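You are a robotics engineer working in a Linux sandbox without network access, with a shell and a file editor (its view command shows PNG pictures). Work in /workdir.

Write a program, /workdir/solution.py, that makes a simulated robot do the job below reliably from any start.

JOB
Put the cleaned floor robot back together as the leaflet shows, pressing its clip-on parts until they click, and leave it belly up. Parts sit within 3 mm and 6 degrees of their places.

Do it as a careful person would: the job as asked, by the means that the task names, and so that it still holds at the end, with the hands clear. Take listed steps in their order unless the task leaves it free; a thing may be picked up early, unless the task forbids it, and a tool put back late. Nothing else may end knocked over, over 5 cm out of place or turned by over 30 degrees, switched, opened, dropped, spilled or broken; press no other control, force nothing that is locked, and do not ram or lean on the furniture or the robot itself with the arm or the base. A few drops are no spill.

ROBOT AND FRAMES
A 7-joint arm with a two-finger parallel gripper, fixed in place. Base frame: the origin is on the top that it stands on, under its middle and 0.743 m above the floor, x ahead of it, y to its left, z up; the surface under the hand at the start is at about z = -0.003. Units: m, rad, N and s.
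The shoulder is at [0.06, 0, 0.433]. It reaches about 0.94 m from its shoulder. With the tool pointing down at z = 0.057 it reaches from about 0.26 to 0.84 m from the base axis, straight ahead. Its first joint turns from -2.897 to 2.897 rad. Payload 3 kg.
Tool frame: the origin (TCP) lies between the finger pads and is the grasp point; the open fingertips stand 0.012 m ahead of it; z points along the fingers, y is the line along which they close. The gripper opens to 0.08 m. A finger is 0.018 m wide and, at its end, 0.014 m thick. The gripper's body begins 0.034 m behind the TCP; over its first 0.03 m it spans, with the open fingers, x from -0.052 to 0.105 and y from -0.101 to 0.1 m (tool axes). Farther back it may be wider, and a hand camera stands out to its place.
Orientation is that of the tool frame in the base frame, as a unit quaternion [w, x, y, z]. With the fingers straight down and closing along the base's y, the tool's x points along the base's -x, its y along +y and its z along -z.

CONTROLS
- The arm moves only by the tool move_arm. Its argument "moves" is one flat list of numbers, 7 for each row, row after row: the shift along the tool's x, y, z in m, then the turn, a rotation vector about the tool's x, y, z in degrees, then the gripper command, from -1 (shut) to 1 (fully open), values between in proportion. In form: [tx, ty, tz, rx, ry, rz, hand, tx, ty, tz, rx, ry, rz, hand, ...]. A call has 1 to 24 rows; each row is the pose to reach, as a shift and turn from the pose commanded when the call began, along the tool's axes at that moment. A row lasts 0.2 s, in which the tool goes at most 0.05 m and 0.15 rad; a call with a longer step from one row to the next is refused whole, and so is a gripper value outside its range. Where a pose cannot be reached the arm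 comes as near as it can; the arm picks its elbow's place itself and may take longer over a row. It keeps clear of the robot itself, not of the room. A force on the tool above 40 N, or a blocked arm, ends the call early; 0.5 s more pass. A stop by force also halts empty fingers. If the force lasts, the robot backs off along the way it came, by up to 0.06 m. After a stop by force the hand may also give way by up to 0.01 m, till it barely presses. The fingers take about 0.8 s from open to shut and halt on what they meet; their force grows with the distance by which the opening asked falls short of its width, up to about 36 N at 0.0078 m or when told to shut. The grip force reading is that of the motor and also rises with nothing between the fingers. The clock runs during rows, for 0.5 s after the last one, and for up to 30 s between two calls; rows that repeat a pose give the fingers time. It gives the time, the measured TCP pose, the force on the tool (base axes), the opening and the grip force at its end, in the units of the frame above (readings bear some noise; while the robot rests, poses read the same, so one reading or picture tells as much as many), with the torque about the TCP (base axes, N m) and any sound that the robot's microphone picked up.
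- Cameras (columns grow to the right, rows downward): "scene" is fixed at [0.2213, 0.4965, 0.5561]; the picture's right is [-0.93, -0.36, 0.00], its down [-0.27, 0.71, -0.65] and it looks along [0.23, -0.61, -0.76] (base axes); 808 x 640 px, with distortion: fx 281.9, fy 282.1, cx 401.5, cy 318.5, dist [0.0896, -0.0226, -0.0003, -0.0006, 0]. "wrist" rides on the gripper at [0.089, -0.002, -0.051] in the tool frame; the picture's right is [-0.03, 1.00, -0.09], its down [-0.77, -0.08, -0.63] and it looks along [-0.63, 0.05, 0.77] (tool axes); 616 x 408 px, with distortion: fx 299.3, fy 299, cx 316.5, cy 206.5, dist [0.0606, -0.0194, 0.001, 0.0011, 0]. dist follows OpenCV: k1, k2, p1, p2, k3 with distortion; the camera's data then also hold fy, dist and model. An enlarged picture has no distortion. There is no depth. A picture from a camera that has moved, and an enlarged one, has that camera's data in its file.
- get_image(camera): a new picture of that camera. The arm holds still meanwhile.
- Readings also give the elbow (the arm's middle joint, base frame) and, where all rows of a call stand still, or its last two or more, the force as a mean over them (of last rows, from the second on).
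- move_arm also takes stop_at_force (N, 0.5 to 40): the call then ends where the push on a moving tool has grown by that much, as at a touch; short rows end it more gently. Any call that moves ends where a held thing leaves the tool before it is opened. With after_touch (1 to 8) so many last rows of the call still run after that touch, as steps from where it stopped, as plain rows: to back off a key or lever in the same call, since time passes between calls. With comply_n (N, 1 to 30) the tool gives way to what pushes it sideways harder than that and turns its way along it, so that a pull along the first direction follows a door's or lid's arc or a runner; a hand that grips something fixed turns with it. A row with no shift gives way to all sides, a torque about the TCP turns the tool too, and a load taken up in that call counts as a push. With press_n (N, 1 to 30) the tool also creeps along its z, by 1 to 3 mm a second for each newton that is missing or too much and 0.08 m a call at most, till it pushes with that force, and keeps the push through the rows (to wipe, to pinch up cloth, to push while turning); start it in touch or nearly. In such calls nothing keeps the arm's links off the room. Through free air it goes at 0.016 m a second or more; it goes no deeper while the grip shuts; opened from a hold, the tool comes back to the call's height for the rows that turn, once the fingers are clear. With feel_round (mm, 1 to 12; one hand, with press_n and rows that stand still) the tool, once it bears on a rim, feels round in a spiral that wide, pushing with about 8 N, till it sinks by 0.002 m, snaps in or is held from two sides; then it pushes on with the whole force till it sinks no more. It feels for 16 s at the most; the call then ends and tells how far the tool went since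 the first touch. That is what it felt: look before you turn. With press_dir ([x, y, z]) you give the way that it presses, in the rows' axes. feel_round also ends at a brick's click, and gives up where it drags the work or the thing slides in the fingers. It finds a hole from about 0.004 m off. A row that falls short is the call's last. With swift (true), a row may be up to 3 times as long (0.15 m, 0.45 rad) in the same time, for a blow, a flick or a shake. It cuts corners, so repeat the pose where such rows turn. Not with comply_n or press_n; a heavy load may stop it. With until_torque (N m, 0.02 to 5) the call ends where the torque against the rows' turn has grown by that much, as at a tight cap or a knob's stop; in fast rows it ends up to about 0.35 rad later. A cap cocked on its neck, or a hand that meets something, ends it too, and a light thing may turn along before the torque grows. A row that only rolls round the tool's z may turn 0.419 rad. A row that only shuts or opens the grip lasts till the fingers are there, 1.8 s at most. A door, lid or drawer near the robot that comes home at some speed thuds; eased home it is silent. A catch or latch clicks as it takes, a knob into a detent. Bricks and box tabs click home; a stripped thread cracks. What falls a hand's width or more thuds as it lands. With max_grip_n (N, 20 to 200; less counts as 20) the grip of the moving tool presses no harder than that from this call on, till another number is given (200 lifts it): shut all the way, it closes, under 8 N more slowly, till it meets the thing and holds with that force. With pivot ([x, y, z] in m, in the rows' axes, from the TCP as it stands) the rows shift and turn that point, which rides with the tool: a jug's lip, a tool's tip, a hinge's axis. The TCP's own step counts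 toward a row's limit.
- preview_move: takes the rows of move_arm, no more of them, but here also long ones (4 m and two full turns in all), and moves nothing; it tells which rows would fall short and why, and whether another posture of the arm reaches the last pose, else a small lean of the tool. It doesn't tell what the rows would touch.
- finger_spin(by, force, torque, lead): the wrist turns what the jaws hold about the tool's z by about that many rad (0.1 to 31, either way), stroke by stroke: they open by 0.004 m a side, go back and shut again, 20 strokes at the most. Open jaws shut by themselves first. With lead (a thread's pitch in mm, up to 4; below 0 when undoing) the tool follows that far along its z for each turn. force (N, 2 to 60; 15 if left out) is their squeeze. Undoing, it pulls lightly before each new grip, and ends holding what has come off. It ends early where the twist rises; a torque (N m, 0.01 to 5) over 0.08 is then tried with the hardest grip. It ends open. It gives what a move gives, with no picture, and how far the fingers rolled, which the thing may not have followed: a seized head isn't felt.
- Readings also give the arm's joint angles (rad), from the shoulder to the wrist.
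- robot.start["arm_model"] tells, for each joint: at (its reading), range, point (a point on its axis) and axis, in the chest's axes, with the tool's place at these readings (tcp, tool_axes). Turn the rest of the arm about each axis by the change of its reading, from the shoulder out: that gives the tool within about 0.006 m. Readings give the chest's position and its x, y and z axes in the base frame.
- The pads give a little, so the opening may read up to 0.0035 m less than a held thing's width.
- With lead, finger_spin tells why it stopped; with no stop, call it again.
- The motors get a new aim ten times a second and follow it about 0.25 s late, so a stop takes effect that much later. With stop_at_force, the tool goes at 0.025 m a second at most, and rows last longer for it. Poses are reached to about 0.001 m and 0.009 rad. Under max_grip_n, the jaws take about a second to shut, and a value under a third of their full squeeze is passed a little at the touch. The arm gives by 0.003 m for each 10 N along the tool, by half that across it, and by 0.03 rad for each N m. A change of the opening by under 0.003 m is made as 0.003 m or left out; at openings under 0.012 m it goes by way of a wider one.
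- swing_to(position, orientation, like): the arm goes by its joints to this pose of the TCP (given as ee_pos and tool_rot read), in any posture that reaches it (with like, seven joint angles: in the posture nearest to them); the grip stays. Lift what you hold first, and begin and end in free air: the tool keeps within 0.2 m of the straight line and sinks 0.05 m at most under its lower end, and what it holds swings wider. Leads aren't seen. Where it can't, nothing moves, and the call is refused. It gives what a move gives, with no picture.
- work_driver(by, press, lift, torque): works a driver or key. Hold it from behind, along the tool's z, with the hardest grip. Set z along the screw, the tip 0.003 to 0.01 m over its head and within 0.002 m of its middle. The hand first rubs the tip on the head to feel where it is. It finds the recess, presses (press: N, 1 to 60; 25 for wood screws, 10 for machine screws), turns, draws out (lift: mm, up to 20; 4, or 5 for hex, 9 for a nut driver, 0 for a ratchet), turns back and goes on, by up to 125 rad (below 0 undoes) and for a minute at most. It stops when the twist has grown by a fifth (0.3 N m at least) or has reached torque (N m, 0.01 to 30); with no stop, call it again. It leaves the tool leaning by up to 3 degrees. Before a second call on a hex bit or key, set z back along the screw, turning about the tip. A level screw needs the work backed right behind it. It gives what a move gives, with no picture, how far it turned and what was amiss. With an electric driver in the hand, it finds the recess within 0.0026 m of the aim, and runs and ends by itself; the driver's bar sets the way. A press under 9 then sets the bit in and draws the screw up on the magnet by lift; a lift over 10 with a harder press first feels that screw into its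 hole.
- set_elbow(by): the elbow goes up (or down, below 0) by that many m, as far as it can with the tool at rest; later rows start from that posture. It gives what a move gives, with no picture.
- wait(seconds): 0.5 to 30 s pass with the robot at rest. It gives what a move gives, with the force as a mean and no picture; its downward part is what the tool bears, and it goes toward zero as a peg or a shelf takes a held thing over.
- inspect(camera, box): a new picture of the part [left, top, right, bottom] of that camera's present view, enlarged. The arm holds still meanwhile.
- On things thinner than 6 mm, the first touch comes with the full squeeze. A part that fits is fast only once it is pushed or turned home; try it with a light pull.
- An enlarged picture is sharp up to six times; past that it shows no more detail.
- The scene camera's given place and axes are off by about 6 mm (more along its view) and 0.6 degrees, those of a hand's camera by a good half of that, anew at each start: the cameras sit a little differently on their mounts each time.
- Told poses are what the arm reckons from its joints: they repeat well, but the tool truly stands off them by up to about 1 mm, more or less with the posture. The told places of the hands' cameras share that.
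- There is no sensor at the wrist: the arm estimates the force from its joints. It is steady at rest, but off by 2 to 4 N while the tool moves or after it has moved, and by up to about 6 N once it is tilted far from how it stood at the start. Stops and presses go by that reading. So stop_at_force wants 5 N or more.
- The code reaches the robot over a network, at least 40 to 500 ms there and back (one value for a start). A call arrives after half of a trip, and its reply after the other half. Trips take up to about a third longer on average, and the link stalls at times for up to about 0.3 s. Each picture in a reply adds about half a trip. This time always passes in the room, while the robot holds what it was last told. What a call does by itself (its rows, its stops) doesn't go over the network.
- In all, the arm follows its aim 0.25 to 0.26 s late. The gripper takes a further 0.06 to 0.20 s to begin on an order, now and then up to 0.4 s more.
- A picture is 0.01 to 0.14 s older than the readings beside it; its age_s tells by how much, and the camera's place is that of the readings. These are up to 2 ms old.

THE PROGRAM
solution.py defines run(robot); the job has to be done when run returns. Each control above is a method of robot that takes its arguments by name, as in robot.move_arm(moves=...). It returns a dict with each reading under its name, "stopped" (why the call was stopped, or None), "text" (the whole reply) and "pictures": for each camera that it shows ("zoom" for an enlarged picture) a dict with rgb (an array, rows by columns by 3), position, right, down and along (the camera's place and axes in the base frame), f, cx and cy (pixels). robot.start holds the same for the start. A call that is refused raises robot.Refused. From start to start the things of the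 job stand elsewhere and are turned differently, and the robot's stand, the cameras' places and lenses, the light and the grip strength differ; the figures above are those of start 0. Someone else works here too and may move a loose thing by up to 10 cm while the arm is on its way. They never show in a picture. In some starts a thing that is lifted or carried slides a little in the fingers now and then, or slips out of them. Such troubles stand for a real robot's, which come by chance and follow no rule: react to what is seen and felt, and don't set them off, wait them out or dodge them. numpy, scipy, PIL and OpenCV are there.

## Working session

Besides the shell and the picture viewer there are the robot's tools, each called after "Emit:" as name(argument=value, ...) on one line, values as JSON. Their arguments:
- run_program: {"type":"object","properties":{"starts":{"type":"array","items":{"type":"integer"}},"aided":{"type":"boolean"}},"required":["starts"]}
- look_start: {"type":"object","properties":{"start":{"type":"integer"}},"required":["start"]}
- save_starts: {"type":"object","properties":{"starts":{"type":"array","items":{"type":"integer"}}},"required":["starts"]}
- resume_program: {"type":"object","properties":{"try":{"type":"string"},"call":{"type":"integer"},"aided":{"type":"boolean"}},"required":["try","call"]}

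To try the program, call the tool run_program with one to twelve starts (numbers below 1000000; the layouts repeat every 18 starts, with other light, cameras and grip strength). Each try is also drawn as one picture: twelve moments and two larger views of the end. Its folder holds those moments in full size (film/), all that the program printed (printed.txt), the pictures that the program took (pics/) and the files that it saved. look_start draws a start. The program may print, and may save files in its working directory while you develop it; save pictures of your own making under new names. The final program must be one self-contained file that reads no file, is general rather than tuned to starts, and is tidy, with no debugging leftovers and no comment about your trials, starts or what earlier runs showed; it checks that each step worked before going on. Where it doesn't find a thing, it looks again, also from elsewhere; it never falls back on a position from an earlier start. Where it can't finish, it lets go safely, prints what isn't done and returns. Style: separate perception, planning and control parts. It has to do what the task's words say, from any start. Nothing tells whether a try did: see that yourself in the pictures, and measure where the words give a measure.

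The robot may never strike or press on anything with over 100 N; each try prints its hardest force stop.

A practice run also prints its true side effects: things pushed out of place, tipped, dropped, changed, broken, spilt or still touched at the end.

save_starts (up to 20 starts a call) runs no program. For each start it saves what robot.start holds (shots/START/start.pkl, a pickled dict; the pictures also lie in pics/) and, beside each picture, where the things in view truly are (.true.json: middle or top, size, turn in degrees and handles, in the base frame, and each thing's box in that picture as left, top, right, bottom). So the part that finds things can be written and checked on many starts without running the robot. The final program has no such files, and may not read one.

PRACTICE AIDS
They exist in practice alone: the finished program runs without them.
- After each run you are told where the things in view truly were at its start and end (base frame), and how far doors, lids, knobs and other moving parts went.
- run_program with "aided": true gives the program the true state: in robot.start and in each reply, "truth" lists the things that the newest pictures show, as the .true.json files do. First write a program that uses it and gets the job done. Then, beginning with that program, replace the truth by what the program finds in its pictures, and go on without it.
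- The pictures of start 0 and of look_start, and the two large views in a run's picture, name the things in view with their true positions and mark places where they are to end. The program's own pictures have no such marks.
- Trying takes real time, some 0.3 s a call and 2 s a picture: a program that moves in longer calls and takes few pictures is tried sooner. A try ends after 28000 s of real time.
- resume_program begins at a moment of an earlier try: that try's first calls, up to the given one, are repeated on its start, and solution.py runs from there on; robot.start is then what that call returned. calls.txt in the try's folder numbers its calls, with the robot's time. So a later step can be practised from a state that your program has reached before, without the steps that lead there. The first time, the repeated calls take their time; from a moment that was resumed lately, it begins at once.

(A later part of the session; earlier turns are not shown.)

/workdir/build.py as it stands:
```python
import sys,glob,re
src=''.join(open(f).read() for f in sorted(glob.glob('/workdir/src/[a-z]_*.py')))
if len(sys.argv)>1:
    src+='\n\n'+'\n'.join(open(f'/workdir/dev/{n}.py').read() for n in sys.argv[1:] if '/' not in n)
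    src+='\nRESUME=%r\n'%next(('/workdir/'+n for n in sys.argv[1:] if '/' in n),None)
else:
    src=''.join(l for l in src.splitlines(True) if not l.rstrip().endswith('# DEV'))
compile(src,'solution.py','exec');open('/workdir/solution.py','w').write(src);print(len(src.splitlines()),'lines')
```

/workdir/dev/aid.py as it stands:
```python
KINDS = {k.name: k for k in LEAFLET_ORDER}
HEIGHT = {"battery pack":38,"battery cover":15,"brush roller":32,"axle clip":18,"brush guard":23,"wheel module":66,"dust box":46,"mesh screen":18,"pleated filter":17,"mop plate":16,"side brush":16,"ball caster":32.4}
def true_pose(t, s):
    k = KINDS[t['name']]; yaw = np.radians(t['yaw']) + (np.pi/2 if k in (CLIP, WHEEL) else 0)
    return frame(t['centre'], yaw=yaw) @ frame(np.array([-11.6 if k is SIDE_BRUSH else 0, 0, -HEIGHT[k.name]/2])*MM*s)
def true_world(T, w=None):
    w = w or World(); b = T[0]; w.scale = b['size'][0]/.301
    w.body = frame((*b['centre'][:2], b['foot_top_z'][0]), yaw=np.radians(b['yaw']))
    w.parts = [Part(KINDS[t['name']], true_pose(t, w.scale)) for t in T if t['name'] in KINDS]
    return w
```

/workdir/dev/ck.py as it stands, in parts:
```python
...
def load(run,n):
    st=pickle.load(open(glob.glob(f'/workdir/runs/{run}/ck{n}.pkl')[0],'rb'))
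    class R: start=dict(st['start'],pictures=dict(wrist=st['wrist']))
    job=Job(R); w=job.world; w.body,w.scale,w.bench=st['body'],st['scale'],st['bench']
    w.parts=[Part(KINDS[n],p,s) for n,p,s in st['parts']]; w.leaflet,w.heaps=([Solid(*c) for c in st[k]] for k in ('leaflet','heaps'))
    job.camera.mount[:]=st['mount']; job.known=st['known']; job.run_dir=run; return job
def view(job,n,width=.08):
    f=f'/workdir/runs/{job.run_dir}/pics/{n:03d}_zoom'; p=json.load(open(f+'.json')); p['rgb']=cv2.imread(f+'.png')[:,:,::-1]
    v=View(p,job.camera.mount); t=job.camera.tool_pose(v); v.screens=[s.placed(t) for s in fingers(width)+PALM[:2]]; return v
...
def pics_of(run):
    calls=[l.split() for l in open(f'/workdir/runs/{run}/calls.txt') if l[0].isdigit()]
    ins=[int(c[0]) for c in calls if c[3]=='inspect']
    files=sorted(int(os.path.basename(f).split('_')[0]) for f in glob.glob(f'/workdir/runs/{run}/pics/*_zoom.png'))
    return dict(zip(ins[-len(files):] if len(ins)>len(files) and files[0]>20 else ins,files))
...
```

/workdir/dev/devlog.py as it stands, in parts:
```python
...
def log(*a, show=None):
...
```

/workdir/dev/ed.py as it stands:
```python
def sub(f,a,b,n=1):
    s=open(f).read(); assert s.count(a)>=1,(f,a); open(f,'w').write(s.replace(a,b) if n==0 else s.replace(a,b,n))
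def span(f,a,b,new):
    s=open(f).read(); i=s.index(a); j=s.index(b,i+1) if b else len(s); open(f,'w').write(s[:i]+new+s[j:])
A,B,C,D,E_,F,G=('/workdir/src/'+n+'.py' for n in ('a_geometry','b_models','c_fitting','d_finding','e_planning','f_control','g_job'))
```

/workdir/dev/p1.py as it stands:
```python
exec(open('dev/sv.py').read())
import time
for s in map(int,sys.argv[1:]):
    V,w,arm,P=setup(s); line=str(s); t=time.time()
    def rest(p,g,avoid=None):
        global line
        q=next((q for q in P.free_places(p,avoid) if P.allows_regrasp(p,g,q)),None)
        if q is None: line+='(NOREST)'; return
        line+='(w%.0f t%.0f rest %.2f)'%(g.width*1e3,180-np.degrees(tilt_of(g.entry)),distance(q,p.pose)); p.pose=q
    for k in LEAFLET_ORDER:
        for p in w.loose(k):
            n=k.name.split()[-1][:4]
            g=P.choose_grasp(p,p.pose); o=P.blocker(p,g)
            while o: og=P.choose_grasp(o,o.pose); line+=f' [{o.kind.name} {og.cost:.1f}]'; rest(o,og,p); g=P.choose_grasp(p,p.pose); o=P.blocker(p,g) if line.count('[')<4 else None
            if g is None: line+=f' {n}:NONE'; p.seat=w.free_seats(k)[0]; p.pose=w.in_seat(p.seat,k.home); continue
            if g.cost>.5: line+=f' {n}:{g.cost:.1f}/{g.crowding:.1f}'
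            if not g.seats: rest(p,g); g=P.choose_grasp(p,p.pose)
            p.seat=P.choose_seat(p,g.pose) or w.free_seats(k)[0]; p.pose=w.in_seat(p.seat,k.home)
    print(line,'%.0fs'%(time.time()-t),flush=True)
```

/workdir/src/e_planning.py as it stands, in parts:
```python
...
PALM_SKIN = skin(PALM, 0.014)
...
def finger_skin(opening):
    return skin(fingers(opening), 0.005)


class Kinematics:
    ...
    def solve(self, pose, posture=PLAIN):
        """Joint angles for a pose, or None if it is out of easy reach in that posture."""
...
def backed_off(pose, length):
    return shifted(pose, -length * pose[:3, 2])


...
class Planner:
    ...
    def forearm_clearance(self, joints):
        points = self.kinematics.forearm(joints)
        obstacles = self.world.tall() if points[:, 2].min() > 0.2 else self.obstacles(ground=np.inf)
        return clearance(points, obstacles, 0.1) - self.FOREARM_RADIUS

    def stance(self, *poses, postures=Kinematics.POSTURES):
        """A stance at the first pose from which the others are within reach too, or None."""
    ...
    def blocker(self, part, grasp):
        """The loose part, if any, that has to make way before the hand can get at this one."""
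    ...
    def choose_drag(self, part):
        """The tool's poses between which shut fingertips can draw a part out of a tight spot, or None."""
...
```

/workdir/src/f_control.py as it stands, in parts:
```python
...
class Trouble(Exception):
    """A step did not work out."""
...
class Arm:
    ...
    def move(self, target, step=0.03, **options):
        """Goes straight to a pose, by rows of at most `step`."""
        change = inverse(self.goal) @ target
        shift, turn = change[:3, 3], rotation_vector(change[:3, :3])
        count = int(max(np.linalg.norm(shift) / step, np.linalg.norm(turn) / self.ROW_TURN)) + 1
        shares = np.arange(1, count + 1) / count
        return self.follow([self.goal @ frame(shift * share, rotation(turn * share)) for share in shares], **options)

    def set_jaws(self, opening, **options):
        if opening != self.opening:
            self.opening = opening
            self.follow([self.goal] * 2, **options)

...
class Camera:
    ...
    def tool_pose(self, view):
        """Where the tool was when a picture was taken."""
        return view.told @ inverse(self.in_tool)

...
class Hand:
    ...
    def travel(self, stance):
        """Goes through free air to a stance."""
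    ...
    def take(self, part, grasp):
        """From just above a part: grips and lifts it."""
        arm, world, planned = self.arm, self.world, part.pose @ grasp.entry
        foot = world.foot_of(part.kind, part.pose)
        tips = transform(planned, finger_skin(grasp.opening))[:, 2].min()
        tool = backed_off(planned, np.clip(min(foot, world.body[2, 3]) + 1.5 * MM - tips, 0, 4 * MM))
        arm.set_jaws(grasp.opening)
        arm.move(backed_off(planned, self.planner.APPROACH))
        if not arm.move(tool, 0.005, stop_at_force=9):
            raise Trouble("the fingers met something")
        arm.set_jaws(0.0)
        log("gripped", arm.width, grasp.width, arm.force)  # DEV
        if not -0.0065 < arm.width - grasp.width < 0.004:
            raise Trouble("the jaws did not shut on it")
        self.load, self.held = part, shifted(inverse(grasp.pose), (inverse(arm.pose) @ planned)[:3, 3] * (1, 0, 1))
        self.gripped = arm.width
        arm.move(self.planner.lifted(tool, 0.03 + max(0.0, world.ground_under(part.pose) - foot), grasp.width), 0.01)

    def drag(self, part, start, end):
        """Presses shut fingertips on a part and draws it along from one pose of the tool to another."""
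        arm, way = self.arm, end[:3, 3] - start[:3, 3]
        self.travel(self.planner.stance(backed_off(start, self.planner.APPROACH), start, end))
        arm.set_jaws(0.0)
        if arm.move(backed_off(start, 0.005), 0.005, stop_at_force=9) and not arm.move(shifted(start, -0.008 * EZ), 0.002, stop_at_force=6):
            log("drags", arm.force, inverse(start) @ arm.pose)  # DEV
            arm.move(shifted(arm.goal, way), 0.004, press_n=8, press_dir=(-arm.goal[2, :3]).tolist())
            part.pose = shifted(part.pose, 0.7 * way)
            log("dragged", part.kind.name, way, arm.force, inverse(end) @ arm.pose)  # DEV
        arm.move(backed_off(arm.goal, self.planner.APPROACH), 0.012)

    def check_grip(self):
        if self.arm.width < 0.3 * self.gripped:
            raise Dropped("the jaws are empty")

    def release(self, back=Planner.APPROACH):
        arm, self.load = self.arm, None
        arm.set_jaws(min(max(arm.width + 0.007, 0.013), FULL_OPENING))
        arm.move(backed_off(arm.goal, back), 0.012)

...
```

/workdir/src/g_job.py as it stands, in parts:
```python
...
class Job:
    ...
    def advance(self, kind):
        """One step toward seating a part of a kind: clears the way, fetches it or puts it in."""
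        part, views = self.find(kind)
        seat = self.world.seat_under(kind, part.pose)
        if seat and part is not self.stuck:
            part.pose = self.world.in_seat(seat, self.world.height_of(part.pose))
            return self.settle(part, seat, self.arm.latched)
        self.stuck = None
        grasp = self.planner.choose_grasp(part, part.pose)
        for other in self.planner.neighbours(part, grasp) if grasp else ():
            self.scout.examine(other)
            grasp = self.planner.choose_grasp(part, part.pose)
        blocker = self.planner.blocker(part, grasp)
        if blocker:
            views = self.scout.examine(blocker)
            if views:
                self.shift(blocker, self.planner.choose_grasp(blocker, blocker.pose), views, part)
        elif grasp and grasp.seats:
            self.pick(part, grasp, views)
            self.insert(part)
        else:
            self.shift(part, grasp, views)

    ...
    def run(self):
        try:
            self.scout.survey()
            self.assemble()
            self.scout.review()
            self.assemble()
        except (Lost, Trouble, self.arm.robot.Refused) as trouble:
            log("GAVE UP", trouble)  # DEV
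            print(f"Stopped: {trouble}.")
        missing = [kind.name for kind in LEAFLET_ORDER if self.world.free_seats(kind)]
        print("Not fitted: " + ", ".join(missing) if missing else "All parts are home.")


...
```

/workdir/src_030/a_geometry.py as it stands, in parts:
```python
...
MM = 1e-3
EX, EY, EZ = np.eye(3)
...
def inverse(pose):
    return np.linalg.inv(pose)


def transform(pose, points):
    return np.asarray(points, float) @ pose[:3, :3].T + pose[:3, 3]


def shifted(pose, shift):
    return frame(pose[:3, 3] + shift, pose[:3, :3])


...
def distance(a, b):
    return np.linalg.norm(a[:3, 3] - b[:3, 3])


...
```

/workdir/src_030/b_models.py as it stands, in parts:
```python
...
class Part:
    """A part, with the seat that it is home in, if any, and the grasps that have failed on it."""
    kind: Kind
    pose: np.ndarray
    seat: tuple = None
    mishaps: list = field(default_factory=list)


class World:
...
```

```bash
cd /workdir; python3 - <<'EOF'
exec(open('dev/ed.py').read())
span(F, "    def drag(self, part, start, end):", "    def check_grip", '''    def drag(self, part, start, end):
        """Sets shut fingertips on a part and draws it along from one pose of the tool to another."""
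        arm, way = self.arm, end[:3, 3] - start[:3, 3]
        self.travel(self.planner.stance(backed_off(start, self.planner.APPROACH), start, end))
        arm.set_jaws(0.0)
        if arm.move(backed_off(start, 0.005), 0.005, stop_at_force=9) and not arm.move(shifted(start, -0.008 * EZ), 0.002, stop_at_force=6):
            arm.move(shifted(arm.goal, -2.5 * MM * EZ))
            log("drags", arm.force, inverse(start) @ arm.pose)  # DEV
            arm.move(shifted(arm.goal, way), 0.004, stop_at_force=self.GENTLE)
            part.pose = shifted(part.pose, 0.8 * (arm.pose - start)[:3, 3] * (1, 1, 0))
            log("dragged", part.kind.name, way, arm.force, inverse(end) @ arm.pose)  # DEV
        arm.move(backed_off(arm.goal, self.planner.APPROACH), 0.012)

''')
EOF
python3 build.py aid devlog dragtest; ./lgr 030_start107 470 560 170 | grep -v bears | head -50; (for s in "18 19 20 21 22 23 24 25 26" "27 28 29 30 31 32 33 34 35"; do python3 dev/p1.py $s > "/tmp/p1_${s:0:2}.txt" 2>&1 & done; wait); cat /tmp/p1_18.txt /tmp/p1_27.txt
```

```text
2404 lines
472 1065: gripped 0.029 0.03 [-0.4 1 0.3] 
474 1066: in hand 0.986 0.591 <0.9 0 -0.6|0 -0.1 0> {-0.5 -1.6 18.0|0 t179}  #55
479 1078:   > stopped in row 8: touch 
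479 1078: set down <-3.3 -0.4 2.9|0 0 0> [0.8 1.9 1.3] 
480 1080:   ~ moved axle clip [5 5 -5] 5 
481 1081: ---- checkpoint 
492 1100: examined axle clip 0.965 0.965 1 {-0.4 -9.2 9.9|0 t90}  #56
494 1120: rest <475.0 250.0 3.2|0 0 -34.6> 
494 1120: grasp axle clip 3.91 0 False 0.03 0.046 
496 1123: confirm 0.953 0.897 1 {-0.4 -9.1 10.0|0 t91}  #57
499 1128:   > stopped in row 7: touch 
499 1128: TROUBLE axle clip the fingers met something 
507 1136: relocated 0.939 <0.1 -0.2 0|0 0 0>  #58
507 1136: ---- checkpoint 
517 1157: examined axle clip 0.972 0.972 1 {-0.4 -9.2 9.9|0 t91}  #59
519 1176: rest <450.0 300.0 3.2|0 0 -34.6> 
519 1176: grasp axle clip 3.9 0.00318 False 0.03 0.046 
521 1182: confirm 0.96 0.919 1 {-0.3 -9.2 9.9|0 t91}  #60
524 1187:   > stopped in row 6: touch 
524 1187: TROUBLE axle clip the fingers met something 
532 1198: relocated 0.931 <-0.1 0.1 -0.1|0 0 0>  #61
532 1198: ---- checkpoint 
542 1218: examined axle clip 0.972 0.972 1 {-0.5 -9.1 9.9|0 t91}  #62
544 1236: rest <450.0 300.0 3.1|0 0 -34.6> 
544 1236: grasp axle clip 3.92 0.00377 False 0.03 0.046 
546 1242: confirm 0.963 0.931 1 {-0.4 -9.1 9.8|0 t90}  #63
549 1247:   > stopped in row 6: touch 
549 1247: TROUBLE axle clip the fingers met something 
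557 1258: relocated 0.939 <0.3 0 0|0 0 0>  #64
557 1258: ---- checkpoint 
18 3s
19 pack:1.9/0.0(w74 t40 rest 0.19) [dust box 0.0](w49 t0 rest 0.06) roll:3.0/0.3(w7 t26 rest 0.14) clip:1.1/0.0(w17 t0 rest 0.03) 22s
20 pack:1.7/0.0(w71 t20 rest 0.16) clip:0.8/0.8 4s
21 clip:2.4/0.0(w28 t30 rest 0.10) clip:1.5/0.0(w16 t20 rest 0.11) box:1.7/0.0(w3 t20 rest 0.12) 7s
22 pack:2.0/0.6(w38 t0 rest 0.17) roll:1.4/0.0(w31 t20 rest 0.10) clip:1.2/0.1(w17 t0 rest 0.03) guar:1.5/0.1(w7 t0 rest 0.10) 10s
23 3s
24 pack:0.8/0.5 4s
25 pack:0.8/0.6 clip:1.3/0.0(w16 t10 rest 0.09) scre:1.4/0.5 4s
26 4s
27 pack:0.7/0.5 guar:1.3/0.0(w30 t10 rest 0.09) box:1.5/0.0(w3 t10 rest 0.10) [mop plate 0.0](w30 t0 rest 0.54) 12s
28 [wheel module 0.1](w18 t0 rest 0.19) pack:1.5/0.5 clip:0.6/0.2 7s
29 clip:1.2/0.0(w17 t0 rest 0.02) 4s
30 pack:1.6/0.0(w74 t30 rest 0.57) clip:0.9/0.8 5s
31 scre:0.9/0.4 4s
32 pack:2.8/1.3(w72 t10 rest 0.18) cove:1.4/0.4 clip:1.6/0.0(w29 t10 rest 0.18) guar:1.4/0.0(w31 t20 rest 0.10) 6s
33 pack:1.9/0.6(w37 t0 rest 0.21) guar:1.5/0.0(w31 t20 rest 0.11) 4s
34 pack:0.6/0.0 roll:0.7/0.4 4s
35 pack:1.6/0.0(w75 t30 rest 0.14) roll:0.5/0.2 clip:1.1/0.0(w17 t0 rest 0.03) scre:1.1/1.0 7s
```

```bash
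cd /workdir; cat dev/show.py; python3 dev/show.py 030_start107 330 59 60
```

```text
import sys,glob;sys.path.insert(0,'/workdir/dev')
from util import *
d=sorted(glob.glob('/workdir/runs/*'+sys.argv[1]))[-1]
H=int(sys.argv[2]);rows=[[]];w=0
for n in sys.argv[3:]:
    i=cv2.imread(f'{d}/fit{int(n):03d}.jpg' if n.isdigit() else f'{d}/{n}');k=min(H/i.shape[0],1600/i.shape[1]);i=cv2.resize(i,None,fx=k,fy=k,interpolation=cv2.INTER_AREA)[:H,:1600]
    if w+i.shape[1]>1600: rows.append([]);w=0
    rows[-1].append(np.pad(i,((0,H-len(i)),(0,0),(0,0))));w+=i.shape[1]
rows=[np.hstack(r) for r in rows];W=max(r.shape[1] for r in rows)
cv2.imwrite('/workdir/v.png',np.vstack([np.pad(r,((0,3),(0,W-r.shape[1]),(0,0))) for r in rows]))
```

View /workdir/v.png

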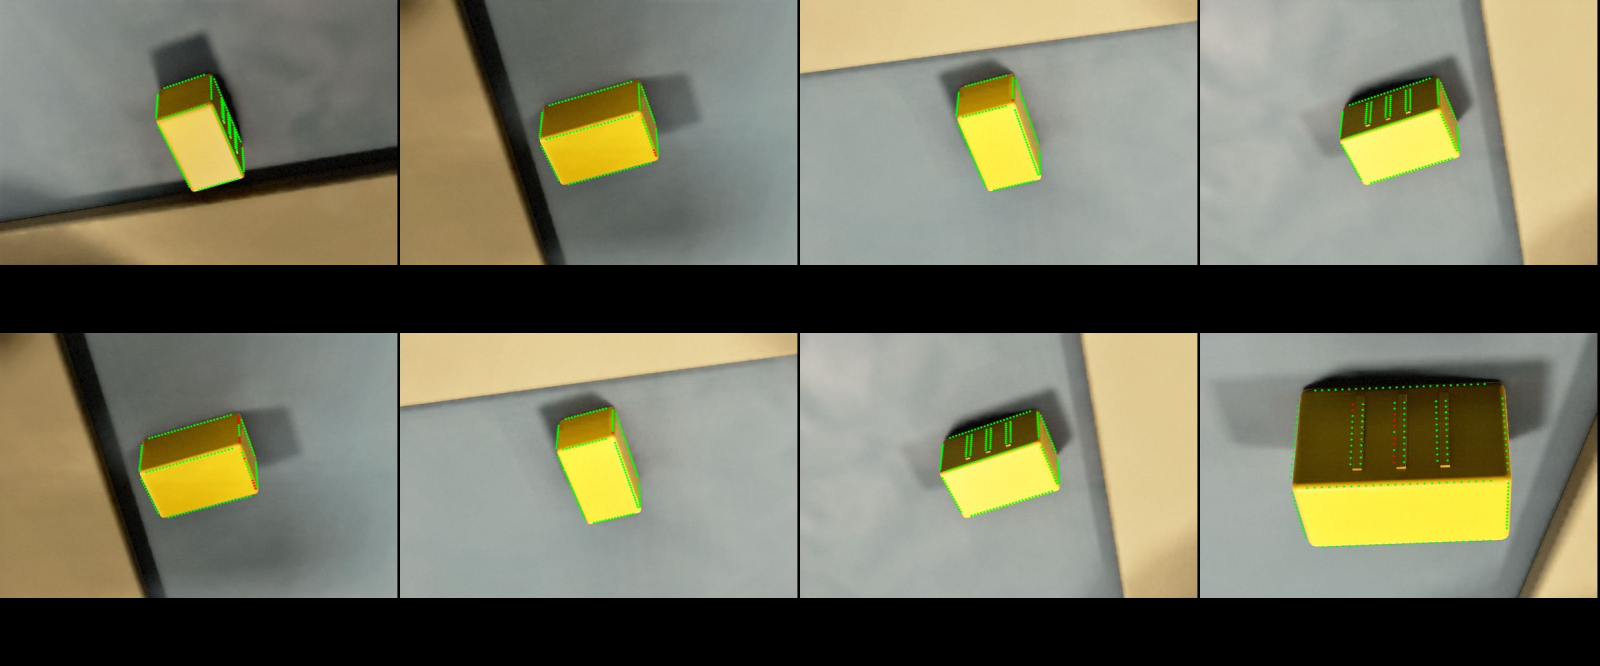

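```bash
cd /workdir; grep -E '^ *(49[5-9]|52[0-4]) ' runs/030_start107/calls.txt | cut -c1-420; ls runs/030_start107/film | head -20; ls runs/030_start107/ | grep ck | tr '\n' ' '; cat dev/ck.py
```

```text
495 1122.6 s swing_to
496 1122.7 s inspect
497 1124.5 s move_arm
498 1125.3 s move_arm
499 1127.6 s move_arm
520 1181.9 s swing_to
521 1182.0 s inspect
522 1183.8 s move_arm
523 1184.6 s move_arm
524 1186.7 s move_arm
00_0s.png
01_72s.png
02_138s.png
03_234s.png
04_390s.png
05_654s.png
06_907s.png
07_1194s.png
08_1493s.png
09_1853s.png
10_2303s.png
11_2829s.png
ck1008.pkl ck1039.pkl ck1073.pkl ck1102.pkl ck1129.pkl ck113.pkl ck1155.pkl ck1181.pkl ck1208.pkl ck131.pkl ck179.pkl ck214.pkl ck245.pkl ck295.pkl ck318.pkl ck367.pkl ck398.pkl ck416.pkl ck439.pkl ck481.pkl ck507.pkl ck532.pkl ck557.pkl ck582.pkl ck607.pkl ck632.pkl ck657.pkl ck682.pkl ck709.pkl ck736.pkl ck765.pkl ck791.pkl ck823.pkl ck85.pkl ck876.pkl ck904.pkl ck937.pkl ck981.pkl import pickle,glob,sys,json
exec(''.join(open(f).read() for f in sorted(glob.glob('/workdir/src/[a-z]_*.py')))); exec(open('/workdir/dev/aid.py').read())
np.set_printoptions(precision=3,suppress=True,linewidth=160)
def log(*a,**k): pass
def off(*a): return ''
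def load(run,n):
    st=pickle.load(open(glob.glob(f'/workdir/runs/{run}/ck{n}.pkl')[0],'rb'))
    class R: start=dict(st['start'],pictures=dict(wrist=st['wrist']))
    job=Job(R); w=job.world; w.body,w.scale,w.bench=st['body'],st['scale'],st['bench']
    w.parts=[Part(KINDS[n],p,s) for n,p,s in st['parts']]; w.leaflet,w.heaps=([Solid(*c) for c in st[k]] for k in ('leaflet','heaps'))
    job.camera.mount[:]=st['mount']; job.known=st['known']; job.run_dir=run; return job
def view(job,n,width=.08):
    f=f'/workdir/runs/{job.run_dir}/pics/{n:03d}_zoom'; p=json.load(open(f+'.json')); p['rgb']=cv2.imread(f+'.png')[:,:,::-1]
    v=View(p,job.camera.mount); t=job.camera.tool_pose(v); v.screens=[s.placed(t) for s in fingers(width)+PALM[:2]]; return v
def err(job,kind,pose):
    P=[true_pose(t,job.world.scale) for t in job.known if t['name']==kind.name]
    p=min(P,key=lambda p:distance(p,pose)); return np.round(np.r_[(inverse(p)@pose)[:3,3]*1e3,np.degrees(wrap(yaw_of(pose)-yaw_of(p),kind.period)),np.degrees(tilt_of(pose))],1)
import re,os
def pics_of(run):
    calls=[l.split() for l in open(f'/workdir/runs/{run}/calls.txt') if l[0].isdigit()]
    ins=[int(c[0]) for c in calls if c[3]=='inspect']
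    files=sorted(int(os.path.basename(f).split('_')[0]) for f in glob.glob(f'/workdir/runs/{run}/pics/*_zoom.png'))
    return dict(zip(ins[-len(files):] if len(ins)>len(files) and files[0]>20 else ins,files))
def views_at(job,pm,n,width=.08):
    V=[]
    while n in pm: V.insert(0,view(job,pm[n],width)); n-=1
    return V
def picks(run):
    pm=pics_of(run); ck=ex=None
    for l in open(f'/workdir/runs/{run}/log.txt'):
        n=int(l.split()[0])
        if 'checkpoint' in l: ck=n; moved=False
        if '~ moved' in l: moved=True
        if m:=re.search(r'examined ([a-z ]+) ',l): ex=(n,KINDS[m[1]])
        if 'confirm' in l and not moved and n in pm:
            job=load(run,ck); A,B=views_at(job,pm,ex[0]),views_at(job,pm,n); t=job.camera.tool_pose(B[0])
            L=job.world.loose(ex[1])
            if L: yield job,min(L,key=lambda p:distance(p.pose,t)),A,B,n
def draw(fit):
    ims=[]
    for m in fit.matches:
        im=(255*(m.view.rgb[:,:,::-1]/255.)**.7).astype(np.uint8).copy()
        for p,k in list(zip(m.view.project(m.points)[0],m.pull(0,.3e-3)[1]))[::2]:
            cv2.circle(im,tuple(int(v) for v in np.round(p*16)),12,(0,255,0) if k>.5 else (0,0,255),-1,cv2.LINE_AA,4)
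        ims.append(im)
    return ims
def grid(ims,cols,size=None):
    ims=[cv2.resize(i,size,interpolation=cv2.INTER_AREA) if size else i for i in ims]; ims+=[0*ims[0]]*(-len(ims)%cols)
    cv2.imwrite('/workdir/v.png',np.vstack([np.hstack(ims[i:i+cols]) for i in range(0,len(ims),cols)]))
def holds(run):
    """in-hand events: job, kind, views, n, previous-log"""
    pm=pics_of(run)
    for l in open(f'/workdir/runs/{run}/log.txt'):
        n=int(l.split()[0])
        if 'checkpoint' in l: ck=n
        if m:=re.search(r'grasp ([a-z ]+) ',l): k=KINDS[m[1]]
        if m:=re.search(r'gripped (\S+)',l): wd=float(m[1])
        if 'in hand' in l and n in pm: yield (lambda ck=ck,n=n,wd=wd:(j:=load(run,ck),views_at(j,pm,n,wd))),k,n,l
```

```bash
cd /workdir; cat > /tmp/q.py <<'EOF'
exec(open('/workdir/dev/ck.py').read())
run='030_start107'; pm=pics_of(run)
for ck,n in ((481,496),(507,521),(532,546)):
    job=load(run,ck); v=view(job,pm[n]); t=job.camera.tool_pose(v); P=job.planner
    for back in (0,-.03,-.045):
        p=backed_off(t,back); j=P.kinematics.solve(p)
        print(n,back,p[:3,3],'tilt',np.degrees(np.arccos(-p[2,2])).round(),'xz',p[2,0].round(2),'yz',p[2,1].round(2),'palm',transform(p,PALM_SKIN)[:,2].min().round(4),'tips',transform(p,finger_skin(.046))[:,2].min().round(4),'mat',job.world.body[2,3].round(4),'fore',j is not None and P.forearm_clearance(j).round(3), j)
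EOF
python3 /tmp/q.py
```

```text
Traceback (most recent call last):
  File "/tmp/q.py", line 7, in <module>
    print(n,back,p[:3,3],'tilt',np.degrees(np.arccos(-p[2,2])).round(),'xz',p[2,0].round(2),'yz',p[2,1].round(2),'palm',transform(p,PALM_SKIN)[:,2].min().round(4),'tips',transform(p,finger_skin(.046))[:,2].min().round(4),'mat',job.world.body[2,3].round(4),'fore',j is not None and P.forearm_clearance(j).round(3), j)
                                                                                                                                                                                                                                                                                         ^^^^^^^^^^^^^^^^^^^^^^^^^^^^
AttributeError: 'float' object has no attribute 'round'
```

View /workdir/runs/030_start107/film/07_1194s.png

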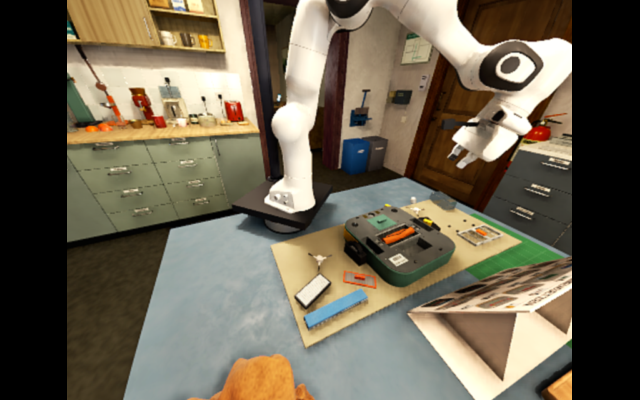

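```bash
cd /workdir; sed -i 's/P.forearm_clearance(j).round(3)/round(P.forearm_clearance(j),3)/' /tmp/q.py; python3 /tmp/q.py; grep -n "def take" -A14 src_030/f_control.py | sed -n 6,12p
```

```text
496 0 [0.448 0.305 0.048] tilt 42.0 xz 0.67 yz 0.01 palm 0.046 tips 0.0325 mat 0.0032 fore 0.035 [ 0.849  0.941 -0.137  1.699 -0.044  1.23  -0.216]
496 -0.03 [0.436 0.288 0.026] tilt 42.0 xz 0.67 yz 0.01 palm 0.0238 tips 0.0103 mat 0.0032 fore 0.035 [ 0.846  0.956 -0.138  1.755 -0.045  1.159 -0.216]
496 -0.045 [0.43  0.28  0.015] tilt 42.0 xz 0.67 yz 0.01 palm 0.0128 tips -0.0008 mat 0.0032 fore 0.035 [ 0.843  0.966 -0.137  1.779 -0.047  1.124 -0.215]
521 0 [0.44  0.294 0.056] tilt 19.0 xz -0.32 yz -0.01 palm 0.0611 tips 0.0414 mat 0.0032 fore 0.035 [ 0.78   0.706 -0.092  2.132 -0.034  0.627 -3.376]
521 -0.03 [0.435 0.287 0.027] tilt 19.0 xz -0.32 yz -0.01 palm 0.0327 tips 0.013 mat 0.0032 fore 0.035 [ 0.771  0.769 -0.087  2.128 -0.036  0.567 -3.375]
521 -0.045 [0.432 0.283 0.013] tilt 19.0 xz -0.32 yz -0.01 palm 0.0185 tips -0.0012 mat 0.0032 fore 0.035 [ 0.767  0.802 -0.085  2.124 -0.037  0.538 -3.375]
546 0 [0.437 0.288 0.056] tilt 19.0 xz -0.32 yz -0.01 palm 0.0613 tips 0.0415 mat 0.0031 fore 0.035 [ 0.774  0.696 -0.092  2.154 -0.035  0.614 -3.383]
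546 -0.03 [0.432 0.28  0.028] tilt 19.0 xz -0.32 yz -0.01 palm 0.0329 tips 0.0131 mat 0.0031 fore 0.035 [ 0.765  0.76  -0.087  2.15  -0.037  0.553 -3.382]
546 -0.045 [0.429 0.277 0.013] tilt 19.0 xz -0.32 yz -0.01 palm 0.0187 tips -0.0011 mat 0.0031 fore 0.035 [ 0.761  0.793 -0.085  2.145 -0.038  0.524 -3.381]
178-        tool = backed_off(planned, np.clip(min(foot, world.body[2, 3]) + 1.5 * MM - tips, 0, 4 * MM))
179-        arm.set_jaws(grasp.opening)
180-        if not (arm.move(backed_off(tool, 0.03)) and arm.move(tool, 0.005, stop_at_force=9)):
181-            raise Trouble("the fingers met something")
182-        arm.set_jaws(0.0)
183-        log("gripped", arm.width, grasp.width, arm.force)  # DEV
184-        if not -0.0065 < arm.width - grasp.width < 0.004:
```

```bash
cd /workdir; ./lg 030_start104 . 170 | grep -v bears | tail -32
```

```text
1103 2645: confirm 0.967 0.976 1 {-3.2 -7.9 9.0|-21 t90}  #121
1107 2651: gripped 0.0277 0.029 [-0.8 -0.4 2.6] 
1109 2653: in hand 0.966 0.727 <-0.4 -0.2 0.1|0 -1.1 0> {-3.7 8.4 8.6|20 t91}  #122
1115 2664:   > stopped in row 7: touch 
1115 2664: set down <-1.1 0.6 1.4|0 -0.1 -0.1> [-0.2 1.2 1] 
1116 2665:   ~ moved axle clip [-2 5 -2] 0 
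1117 2666: ---- checkpoint 
1128 2688: examined axle clip 0.981 0.981 1 {0 -0.3 17.0|-0 t180}  #123
1130 2708: rest <725.0 175.0 3.3|0 0 24.8> 
1130 2708: grasp axle clip 5.12 0.0605 False 0.029 0.045 
1132 2714: confirm 0.98 0.975 1 {0 -0.3 17.0|-0 t180}  #124
1136 2720: gripped 0.0277 0.029 [0.8 1.4 0.5] 
1138 2722: in hand 0.973 0.591 <0.5 0 -0.9|-0.1 1.1 0.1> {-0.4 -0.8 17.7|-0 t179}  #125
1142 2729: DROPPING axle clip 0.52 <-293.4 65.1 50.8|-30.4 -166.7 53.7> 
1143 2730: TROUBLE axle clip let go on purpose 
1151 2739: relocated 0.912 <-0.1 0 0.1|0 0 0>  #126
1151 2739: ---- checkpoint 
1156 2744: doubtful axle clip 0.991 {0.2 -0.9 15.7|-0 t178} 
1166 2782: examined axle clip 0.986 0.986 1 {0.5 -0.5 16.9|0 t179}  #127
1176 2816: examined axle clip 0.984 0.984 1 {0.5 -0.5 16.9|0 t179}  #128
1178 2836: rest <725.0 125.0 3.4|0 0 35.1> 
1178 2836: grasp axle clip 5.09 0.0201 False 0.029 0.045 
1180 2840: confirm 0.982 0.994 1 {0.5 -0.4 17.0|0 t180}  #129
1184 2846: gripped 0.0281 0.029 [-1.3 -0.2 1] 
1186 2848: in hand 0.986 0.591 <-0.5 0 0.2|0 -1.8 0> {0 -1.8 17.3|0 t178}  #130
1192 2859:   > stopped in row 7: touch 
1192 2859: set down <-1.6 0.1 1.4|0 0.1 -0.2> [-0.2 0.2 0.5] 
1193 2860:   ~ moved axle clip [-2 3 -2] -152 
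1194 2862: ---- checkpoint 
1194 2862: GAVE UP the axle clip cannot be fitted 
1194 2862: real time 4996 cpu 1072 
1194 2862: memory 311.1 
```

```bash
cd /workdir; python3 - <<'EOF'
exec(open('dev/ed.py').read())
sub(F, """        if not arm.move(tool, 0.005, stop_at_force=9):
            raise Trouble("the fingers met something")
""", """        if not arm.move(tool, 0.005, stop_at_force=9):
            if distance(arm.pose, tool) > 0.006:
                raise Trouble("the fingers met something")
            arm.move(backed_off(arm.pose, MM))
""")
sub(F, """        arm, way = self.arm, end[:3, 3] - start[:3, 3]
""", """        arm, way = self.arm, end[:3, 3] - start[:3, 3]
        part.mishaps, part.drags = [], part.drags + 1
""")
sub(B, '''    """A part, with the seat that it is home in, if any, and the grasps that have failed on it."""
''', '''    """A part, with the seat that it is home in, if any, the grasps that have failed on it and the
    number of times that it has been dragged."""
''')
sub(B, """    mishaps: list = field(default_factory=list)
""", """    mishaps: list = field(default_factory=list)
    drags: int = 0
""")
sub(G, """        blocker = self.planner.blocker(part, grasp)
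""", """        blocker = self.planner.blocker(part, grasp)
        tightness = grasp.crowding + (grasp.crowding + 0.3) * len(part.mishaps) if grasp else np.inf
""")
sub(G, """        elif grasp and grasp.seats:
""", """        elif tightness > 1.3 * (1 + part.drags) and (drag := self.planner.choose_drag(part)):
            self.hand.drag(part, *drag)
        elif grasp and grasp.seats:
""")
sub(G, """            print(f"Stopped: {trouble}.")
""", """            print(f"Stopped: {trouble}.")
            with suppress(Trouble, self.arm.robot.Refused):
                self.hand.release(0.1)
""")
EOF
cat src/d_finding.py | sed -n '/^def lies_of/,$p'
```

```text
def lies_of(kind, scale):
    """Poses in which a part may have come to rest on the ground, a half right angle apart."""
    lies = [UPRIGHT]
    for x, y, z in product((-1, 0, 1), repeat=3):
        distinct = (x, y) >= (0, 0) if kind.period == np.pi else y == 0
        if distinct and (x or y or z < 0) and (kind is not ROLLER or (y == 0 and z > 0)):
            axes = rotation(swing(unit((x, y + 1e-6, z)), EZ))
            lies.append(frame(-scale * np.r_[(axes @ kind.shape.core)[:2], (kind.shape.extent @ axes[2]).min()], axes))
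    return lies


def fit_loosely(kind, views, pose, scale, reaches, screens):
    """A fit in which a part may turn about its core every way that shows."""
    shows = (1, 1, 1, kind is not ROLLER, 1, kind is not CASTER)
    return fit_shape(kind.shape, views, pose, scale, np.multiply(TUMBLED, shows), reaches, screens,
                     pivot=pose @ frame(kind.shape.core * scale))


def sightings(kind, chart, scale, has_room, lies=(UPRIGHT,)):
    """Poses at which the chart may show a part of this kind, with merits, likely ones first."""
    for lie in lies:
        yaws = (0, kind.period if abs(lie[2, 2]) > 0.99 else 2 * np.pi)
        poses = [pose for pose in chart.candidates(kind.shape, scale, yaws, 80, lie) if has_room(kind, pose)][:40]
        odds = [(0.1 + paint_match(kind, pose, scale, chart.views)) / (rank + 5) for rank, pose in enumerate(poses)]
        for k in np.argsort(odds)[::-1][:6 if lie is UPRIGHT else 3]:
            views = [view for view in chart.views if view.shows(transform(poses[k], kind.shape.samples[::20, :3])).any()]
            fit = fit_shape(kind.shape, views, poses[k], scale, FLAT, (9, 6, 4), chart.screens, pivot=poses[k] @ inverse(lie))
            if len(lies) > 1:
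                fit = fit_loosely(kind, views, fit.pose, scale, (6, 4, 3, 2), chart.screens)
            else:
                fit = fit_shape(kind.shape, views, fit.pose, scale, RESTING, (3, 2), chart.screens)
            yield merit(kind, fit, views), fit.pose


def covered(spots, target, radius, views, screens):
    """Which spots a look at a target has dealt with: those next to it and those that its views show well."""
    def shown(points, *solids):
        return sum(view.shows(points, solids) for view in views) > 0

    away = np.linalg.norm((spots - target)[:, :2], axis=1)
    clear = np.all([shown(spots + 0.03 * way) for way in (EX, EY, -EX, -EY)] + [shown(spots, *screens)], 0)
    return (away < 0.03) | (away < radius) & clear


def find_body(views, middle):
    """The best fit of the body to views from high above a point of the bench."""
    poses = Chart(views, frame(middle), (0.6, 0.6), 3 * MM, World.STAND).candidates(BODY, 0.96, (0, 2 * np.pi), 3)
    fits = [fit_shape(BODY, views, pose, 0.96, FLAT, (10, 7, 5, 3, 2), World.STAND, 0.03) for pose in poses]
    return max(fits, key=lambda fit: fit.support * fit.in_sight, default=Fit(np.eye(4), 1.0))


def print_contrast(poses, views):
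    """For poses of the leaflet: how much darker its three black pictures would be than the rest of it."""
    spots = np.array([(x, y, 0) for x, y in (*BLACK_PICTURES, *product((-190, -40, 85, 190), (20, 100, 180)))])
    spots = np.vstack([transform(pose, spots @ LEAFLET_LEAN.T * MM) for pose in poses])
    total, seen = 1e-6, 2e-6
    for view in views:
        shown = view.shows(spots).reshape(len(poses), -1)
        tones = sample(view.tones(4), view.project(spots)[0].reshape(len(poses), -1, 2)).mean(2)
        total, seen = total + tones * shown, seen + shown
    black, rest = np.hsplit(total / seen, [len(BLACK_PICTURES)])
    return 1 - black.max(1) / np.percentile(rest, 20, axis=1)


def find_leaflet(views, world):
    """How sure it is that the views show the leaflet, which stands behind the body, and its pose."""
    poses = [world.in_body(x, y, -MAT, yaw)
             for x, y, yaw in product(range(-300, 300, 20), range(140, 450, 15), np.arange(-0.5, 0.51, 0.1))]
    fits = [fit_shape(LEAFLET, views, poses[k], 1.0, FLAT, (25, 15, 8, 5, 3), world.STAND + world.hull(), 0.005)
            for k in np.argsort(print_contrast(poses, views))[-8:]]
    sureness = print_contrast([fit.pose for fit in fits], views) + [fit.support * fit.in_sight for fit in fits]
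    return sureness.max(), fits[sureness.argmax()].pose


def find_heaps(chart):
    """Pillars that stand for the heaps of red and orange cloth on a chart."""
    seen, red = 0, 0
    for view in chart.views:
        tones, shown = chart.redraw(view, 0.04)
        seen, red = seen + shown, red + shown * (tones[..., 0] > 1.22 * tones[..., 1])
    mask = cv2.morphologyEx((2 * red > seen).astype(np.uint8), cv2.MORPH_CLOSE, np.ones((5, 5)))
    mask = cv2.morphologyEx(mask, cv2.MORPH_OPEN, cv2.getStructuringElement(cv2.MORPH_ELLIPSE, (int(0.055 / chart.cell),) * 2))
    stride = int(0.04 / chart.cell)
    inward = cv2.distanceTransform(mask, cv2.DIST_L2, 3)[::stride, ::stride] * chart.cell
    return [Solid(frame(point), np.array([0.024, 0.024, min(0.04 + depth, 0.12)]), True)
            for point, depth in zip(chart.points[::stride, ::stride][inward > 0], inward[inward > 0])]


def is_bare(views, pose, half):
    """Whether the bench is plain in a rectangle. None if no view shows all of it."""
    chart = Chart(views, pose, half)
    for view in views:
        tones, shown = chart.redraw(view)
        if shown.all():
            return bool((cv2.morphologyEx(tones, cv2.MORPH_GRADIENT, np.ones((3, 3))).max(2) > 0.06).sum() < 4)
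    return None


def fit_level(kind, views, pose, scale, screens):
    """The fit of a part that lies flat. It is slid along its length too, where repeating marks mislead."""
    first = fit_shape(kind.shape, views, pose, scale, LEVEL, (6, 3, 1.5, 0.8), screens)
    slid = sorted((first.pose @ frame(slide * MM * EX) for slide in range(-25, 26, 2) if abs(slide) > 2),
                  key=lambda guess: judge(kind.shape, views, guess, scale, screens, 4).support)
    fits = [fit_shape(kind.shape, views, guess, scale, LEVEL, (2.5, 1.5, 0.8), screens) for guess in slid[-2:]]
    return max([first] + fits, key=lambda fit: fit.support - distance(fit.pose, first.pose))


def fit_resting(kind, views, pose, world, screens):
    """The fit of a part that lies about at a pose. Unless the views clearly show otherwise, it lies flat
    and, if it is not on the body, with its lowest point on the mat or on the table beside it."""
    scale, ground, on_body = world.scale, world.ground_under(pose), world.over_body(pose)

    def likelihood(fit):
        sunk = ground - transform(fit.pose, kind.shape.extent * scale)[:, 2].min()
        unsupported = 0 if on_body else max(0, min(sunk, abs(sunk - MAT * MM)) - 1.5 * MM)
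        leaning = 0.025 if on_body or sunk > 0.5 * MAT * MM else 0.09
        return fit.support - leaning * (tilt_of(fit.pose) > 0.005) - 20 * unsupported

    if tilt_of(pose) > 0.5:
        return fit_loosely(kind, views, pose, scale, (3, 1.5, 0.8), screens)
    level = [fit_level(kind, views, frame((*pose[:2, 3], height), yaw=yaw_of(pose)), scale, screens)
             for height in (ground, pose[2, 3] if on_body else ground - MAT * MM)]
    free = [fit_shape(kind.shape, views, guess, scale, ROLLING if kind is ROLLER else FREE, (reach, 3, 1.5, 0.8), screens)
            for guess, reach in [(pose, 6)] + [(fit.pose, 4) for fit in level]]
    return max(level + free, key=likelihood)


def fit_upright(kind, chart, pose, world):
    """The best fit of a part that lies the right way up, at or near a pose."""
    guesses = [pose] + chart.candidates(kind.shape, world.scale, (0, kind.period), 3)
    fits = [fit_resting(kind, chart.views, guess, world, chart.screens) for guess in guesses]
    return max(fits, key=lambda fit: merit(kind, fit, chart.views) - 2 * distance(fit.pose, pose))


def fit_tumbled(kind, chart, views, pose, scale, has_room):
    """The best fit of a part that may lie any way up near a pose, to a chart and views from all round.
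    Where its outline leaves open which face is its top, the marks on its faces decide."""
    def worth(fit):
        return merit(kind, fit, views) * has_room(kind, fit.pose)

    sighted = sorted(sightings(kind, chart, scale, has_room, lies_of(kind, scale)), key=lambda sighting: -sighting[0])
    fits = []
    for guess, nearer in product([pose] + [guess for _, guess in sighted[:6]], (0, 0.015, -0.015)):
        guess = shifted(guess, nearer * unit(views[0].pose[:3, 3] - guess[:3, 3]))
        fits.append(fit_loosely(kind, views, guess, scale, (9, 6, 4, 2.5, 1.5), chart.screens))
    best, core = max(fits, key=worth), frame(kind.shape.core * scale)
    if kind is ROLLER:
        return best
    fits = [fit_loosely(kind, views, best.pose @ core @ frame(axes=rotation(turn * np.pi / 2)) @ inverse(core), scale,
                        (5, 3, 1.5, 0.8), chart.screens) for turn in (0 * EX, EX, 2 * EX, -EX, 2 * EY)]
    return max(fits, key=lambda fit: fit.evidence * (0.3 + paint_match(kind, fit.pose, scale, views)) * has_room(kind, fit.pose))


def fit_held(kind, views, tool, held, scale, screens):
    """The fit of a part between the fingers, which may have slid or turned from the pose `held`."""
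    def likelihood(fit):
        slide = distance(fit.pose @ inverse(held), tool) + 0.03 * angle_between(fit.pose, tool @ held)
        return fit.support - 3 * slide

    round_part = kind.period < np.pi
    firm, loose = ((*slack[:5], 0.2) if round_part else slack for slack in (IN_JAWS, SLID_IN_JAWS))
    best = fit_shape(kind.shape, views, tool @ held, scale, firm, (2, 1.2, 0.6), screens, pivot=tool)
    needed = likelihood(best) + 0.015
    small = [(x, z, 0, 0) for x, z in product((-5, 0, 5), (0, 4))] + [(0, 0, pitch, 0) for pitch in (0.12, -0.12)]
    small += [(x, 0, 0, 0) for x in (-14, -9, 9, 14) if kind is FILTER]
    small += [(0, z, 0, spin) for z, spin in product((0, 4), (0.2, -0.2, 0.45, -0.45)) if round_part]
    large = list(product((0, -9, 9), (1, 8), (0, 0.2, -0.2, 0.45, -0.45), [0]))
    for rank, (x, z, pitch, spin) in enumerate(small + large):
        if rank >= len(small) and best.support > 0.85:
            break
        pivot = tool @ frame((x * MM, 0, z * MM), rotation((0, pitch, spin)))
        fit = fit_shape(kind.shape, views, pivot @ held, scale, loose, (5, 3, 1.5, 0.8), screens, pivot=pivot)
        if likelihood(fit) > needed:
            best, needed = fit, likelihood(fit)
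    return best


def chevron_side(pose, scale, views):
    """Above zero if the chevrons on top of the roller point along its y, else below."""
    chart = Chart(views, pose, (0.064, 0.008), 0.5 * MM)
    slant = fft.ifft2(chart.edges(28 * MM * scale)).imag[2:-2]
    return -(slant * np.linspace(-1, 1, slant.shape[1])).mean()
```

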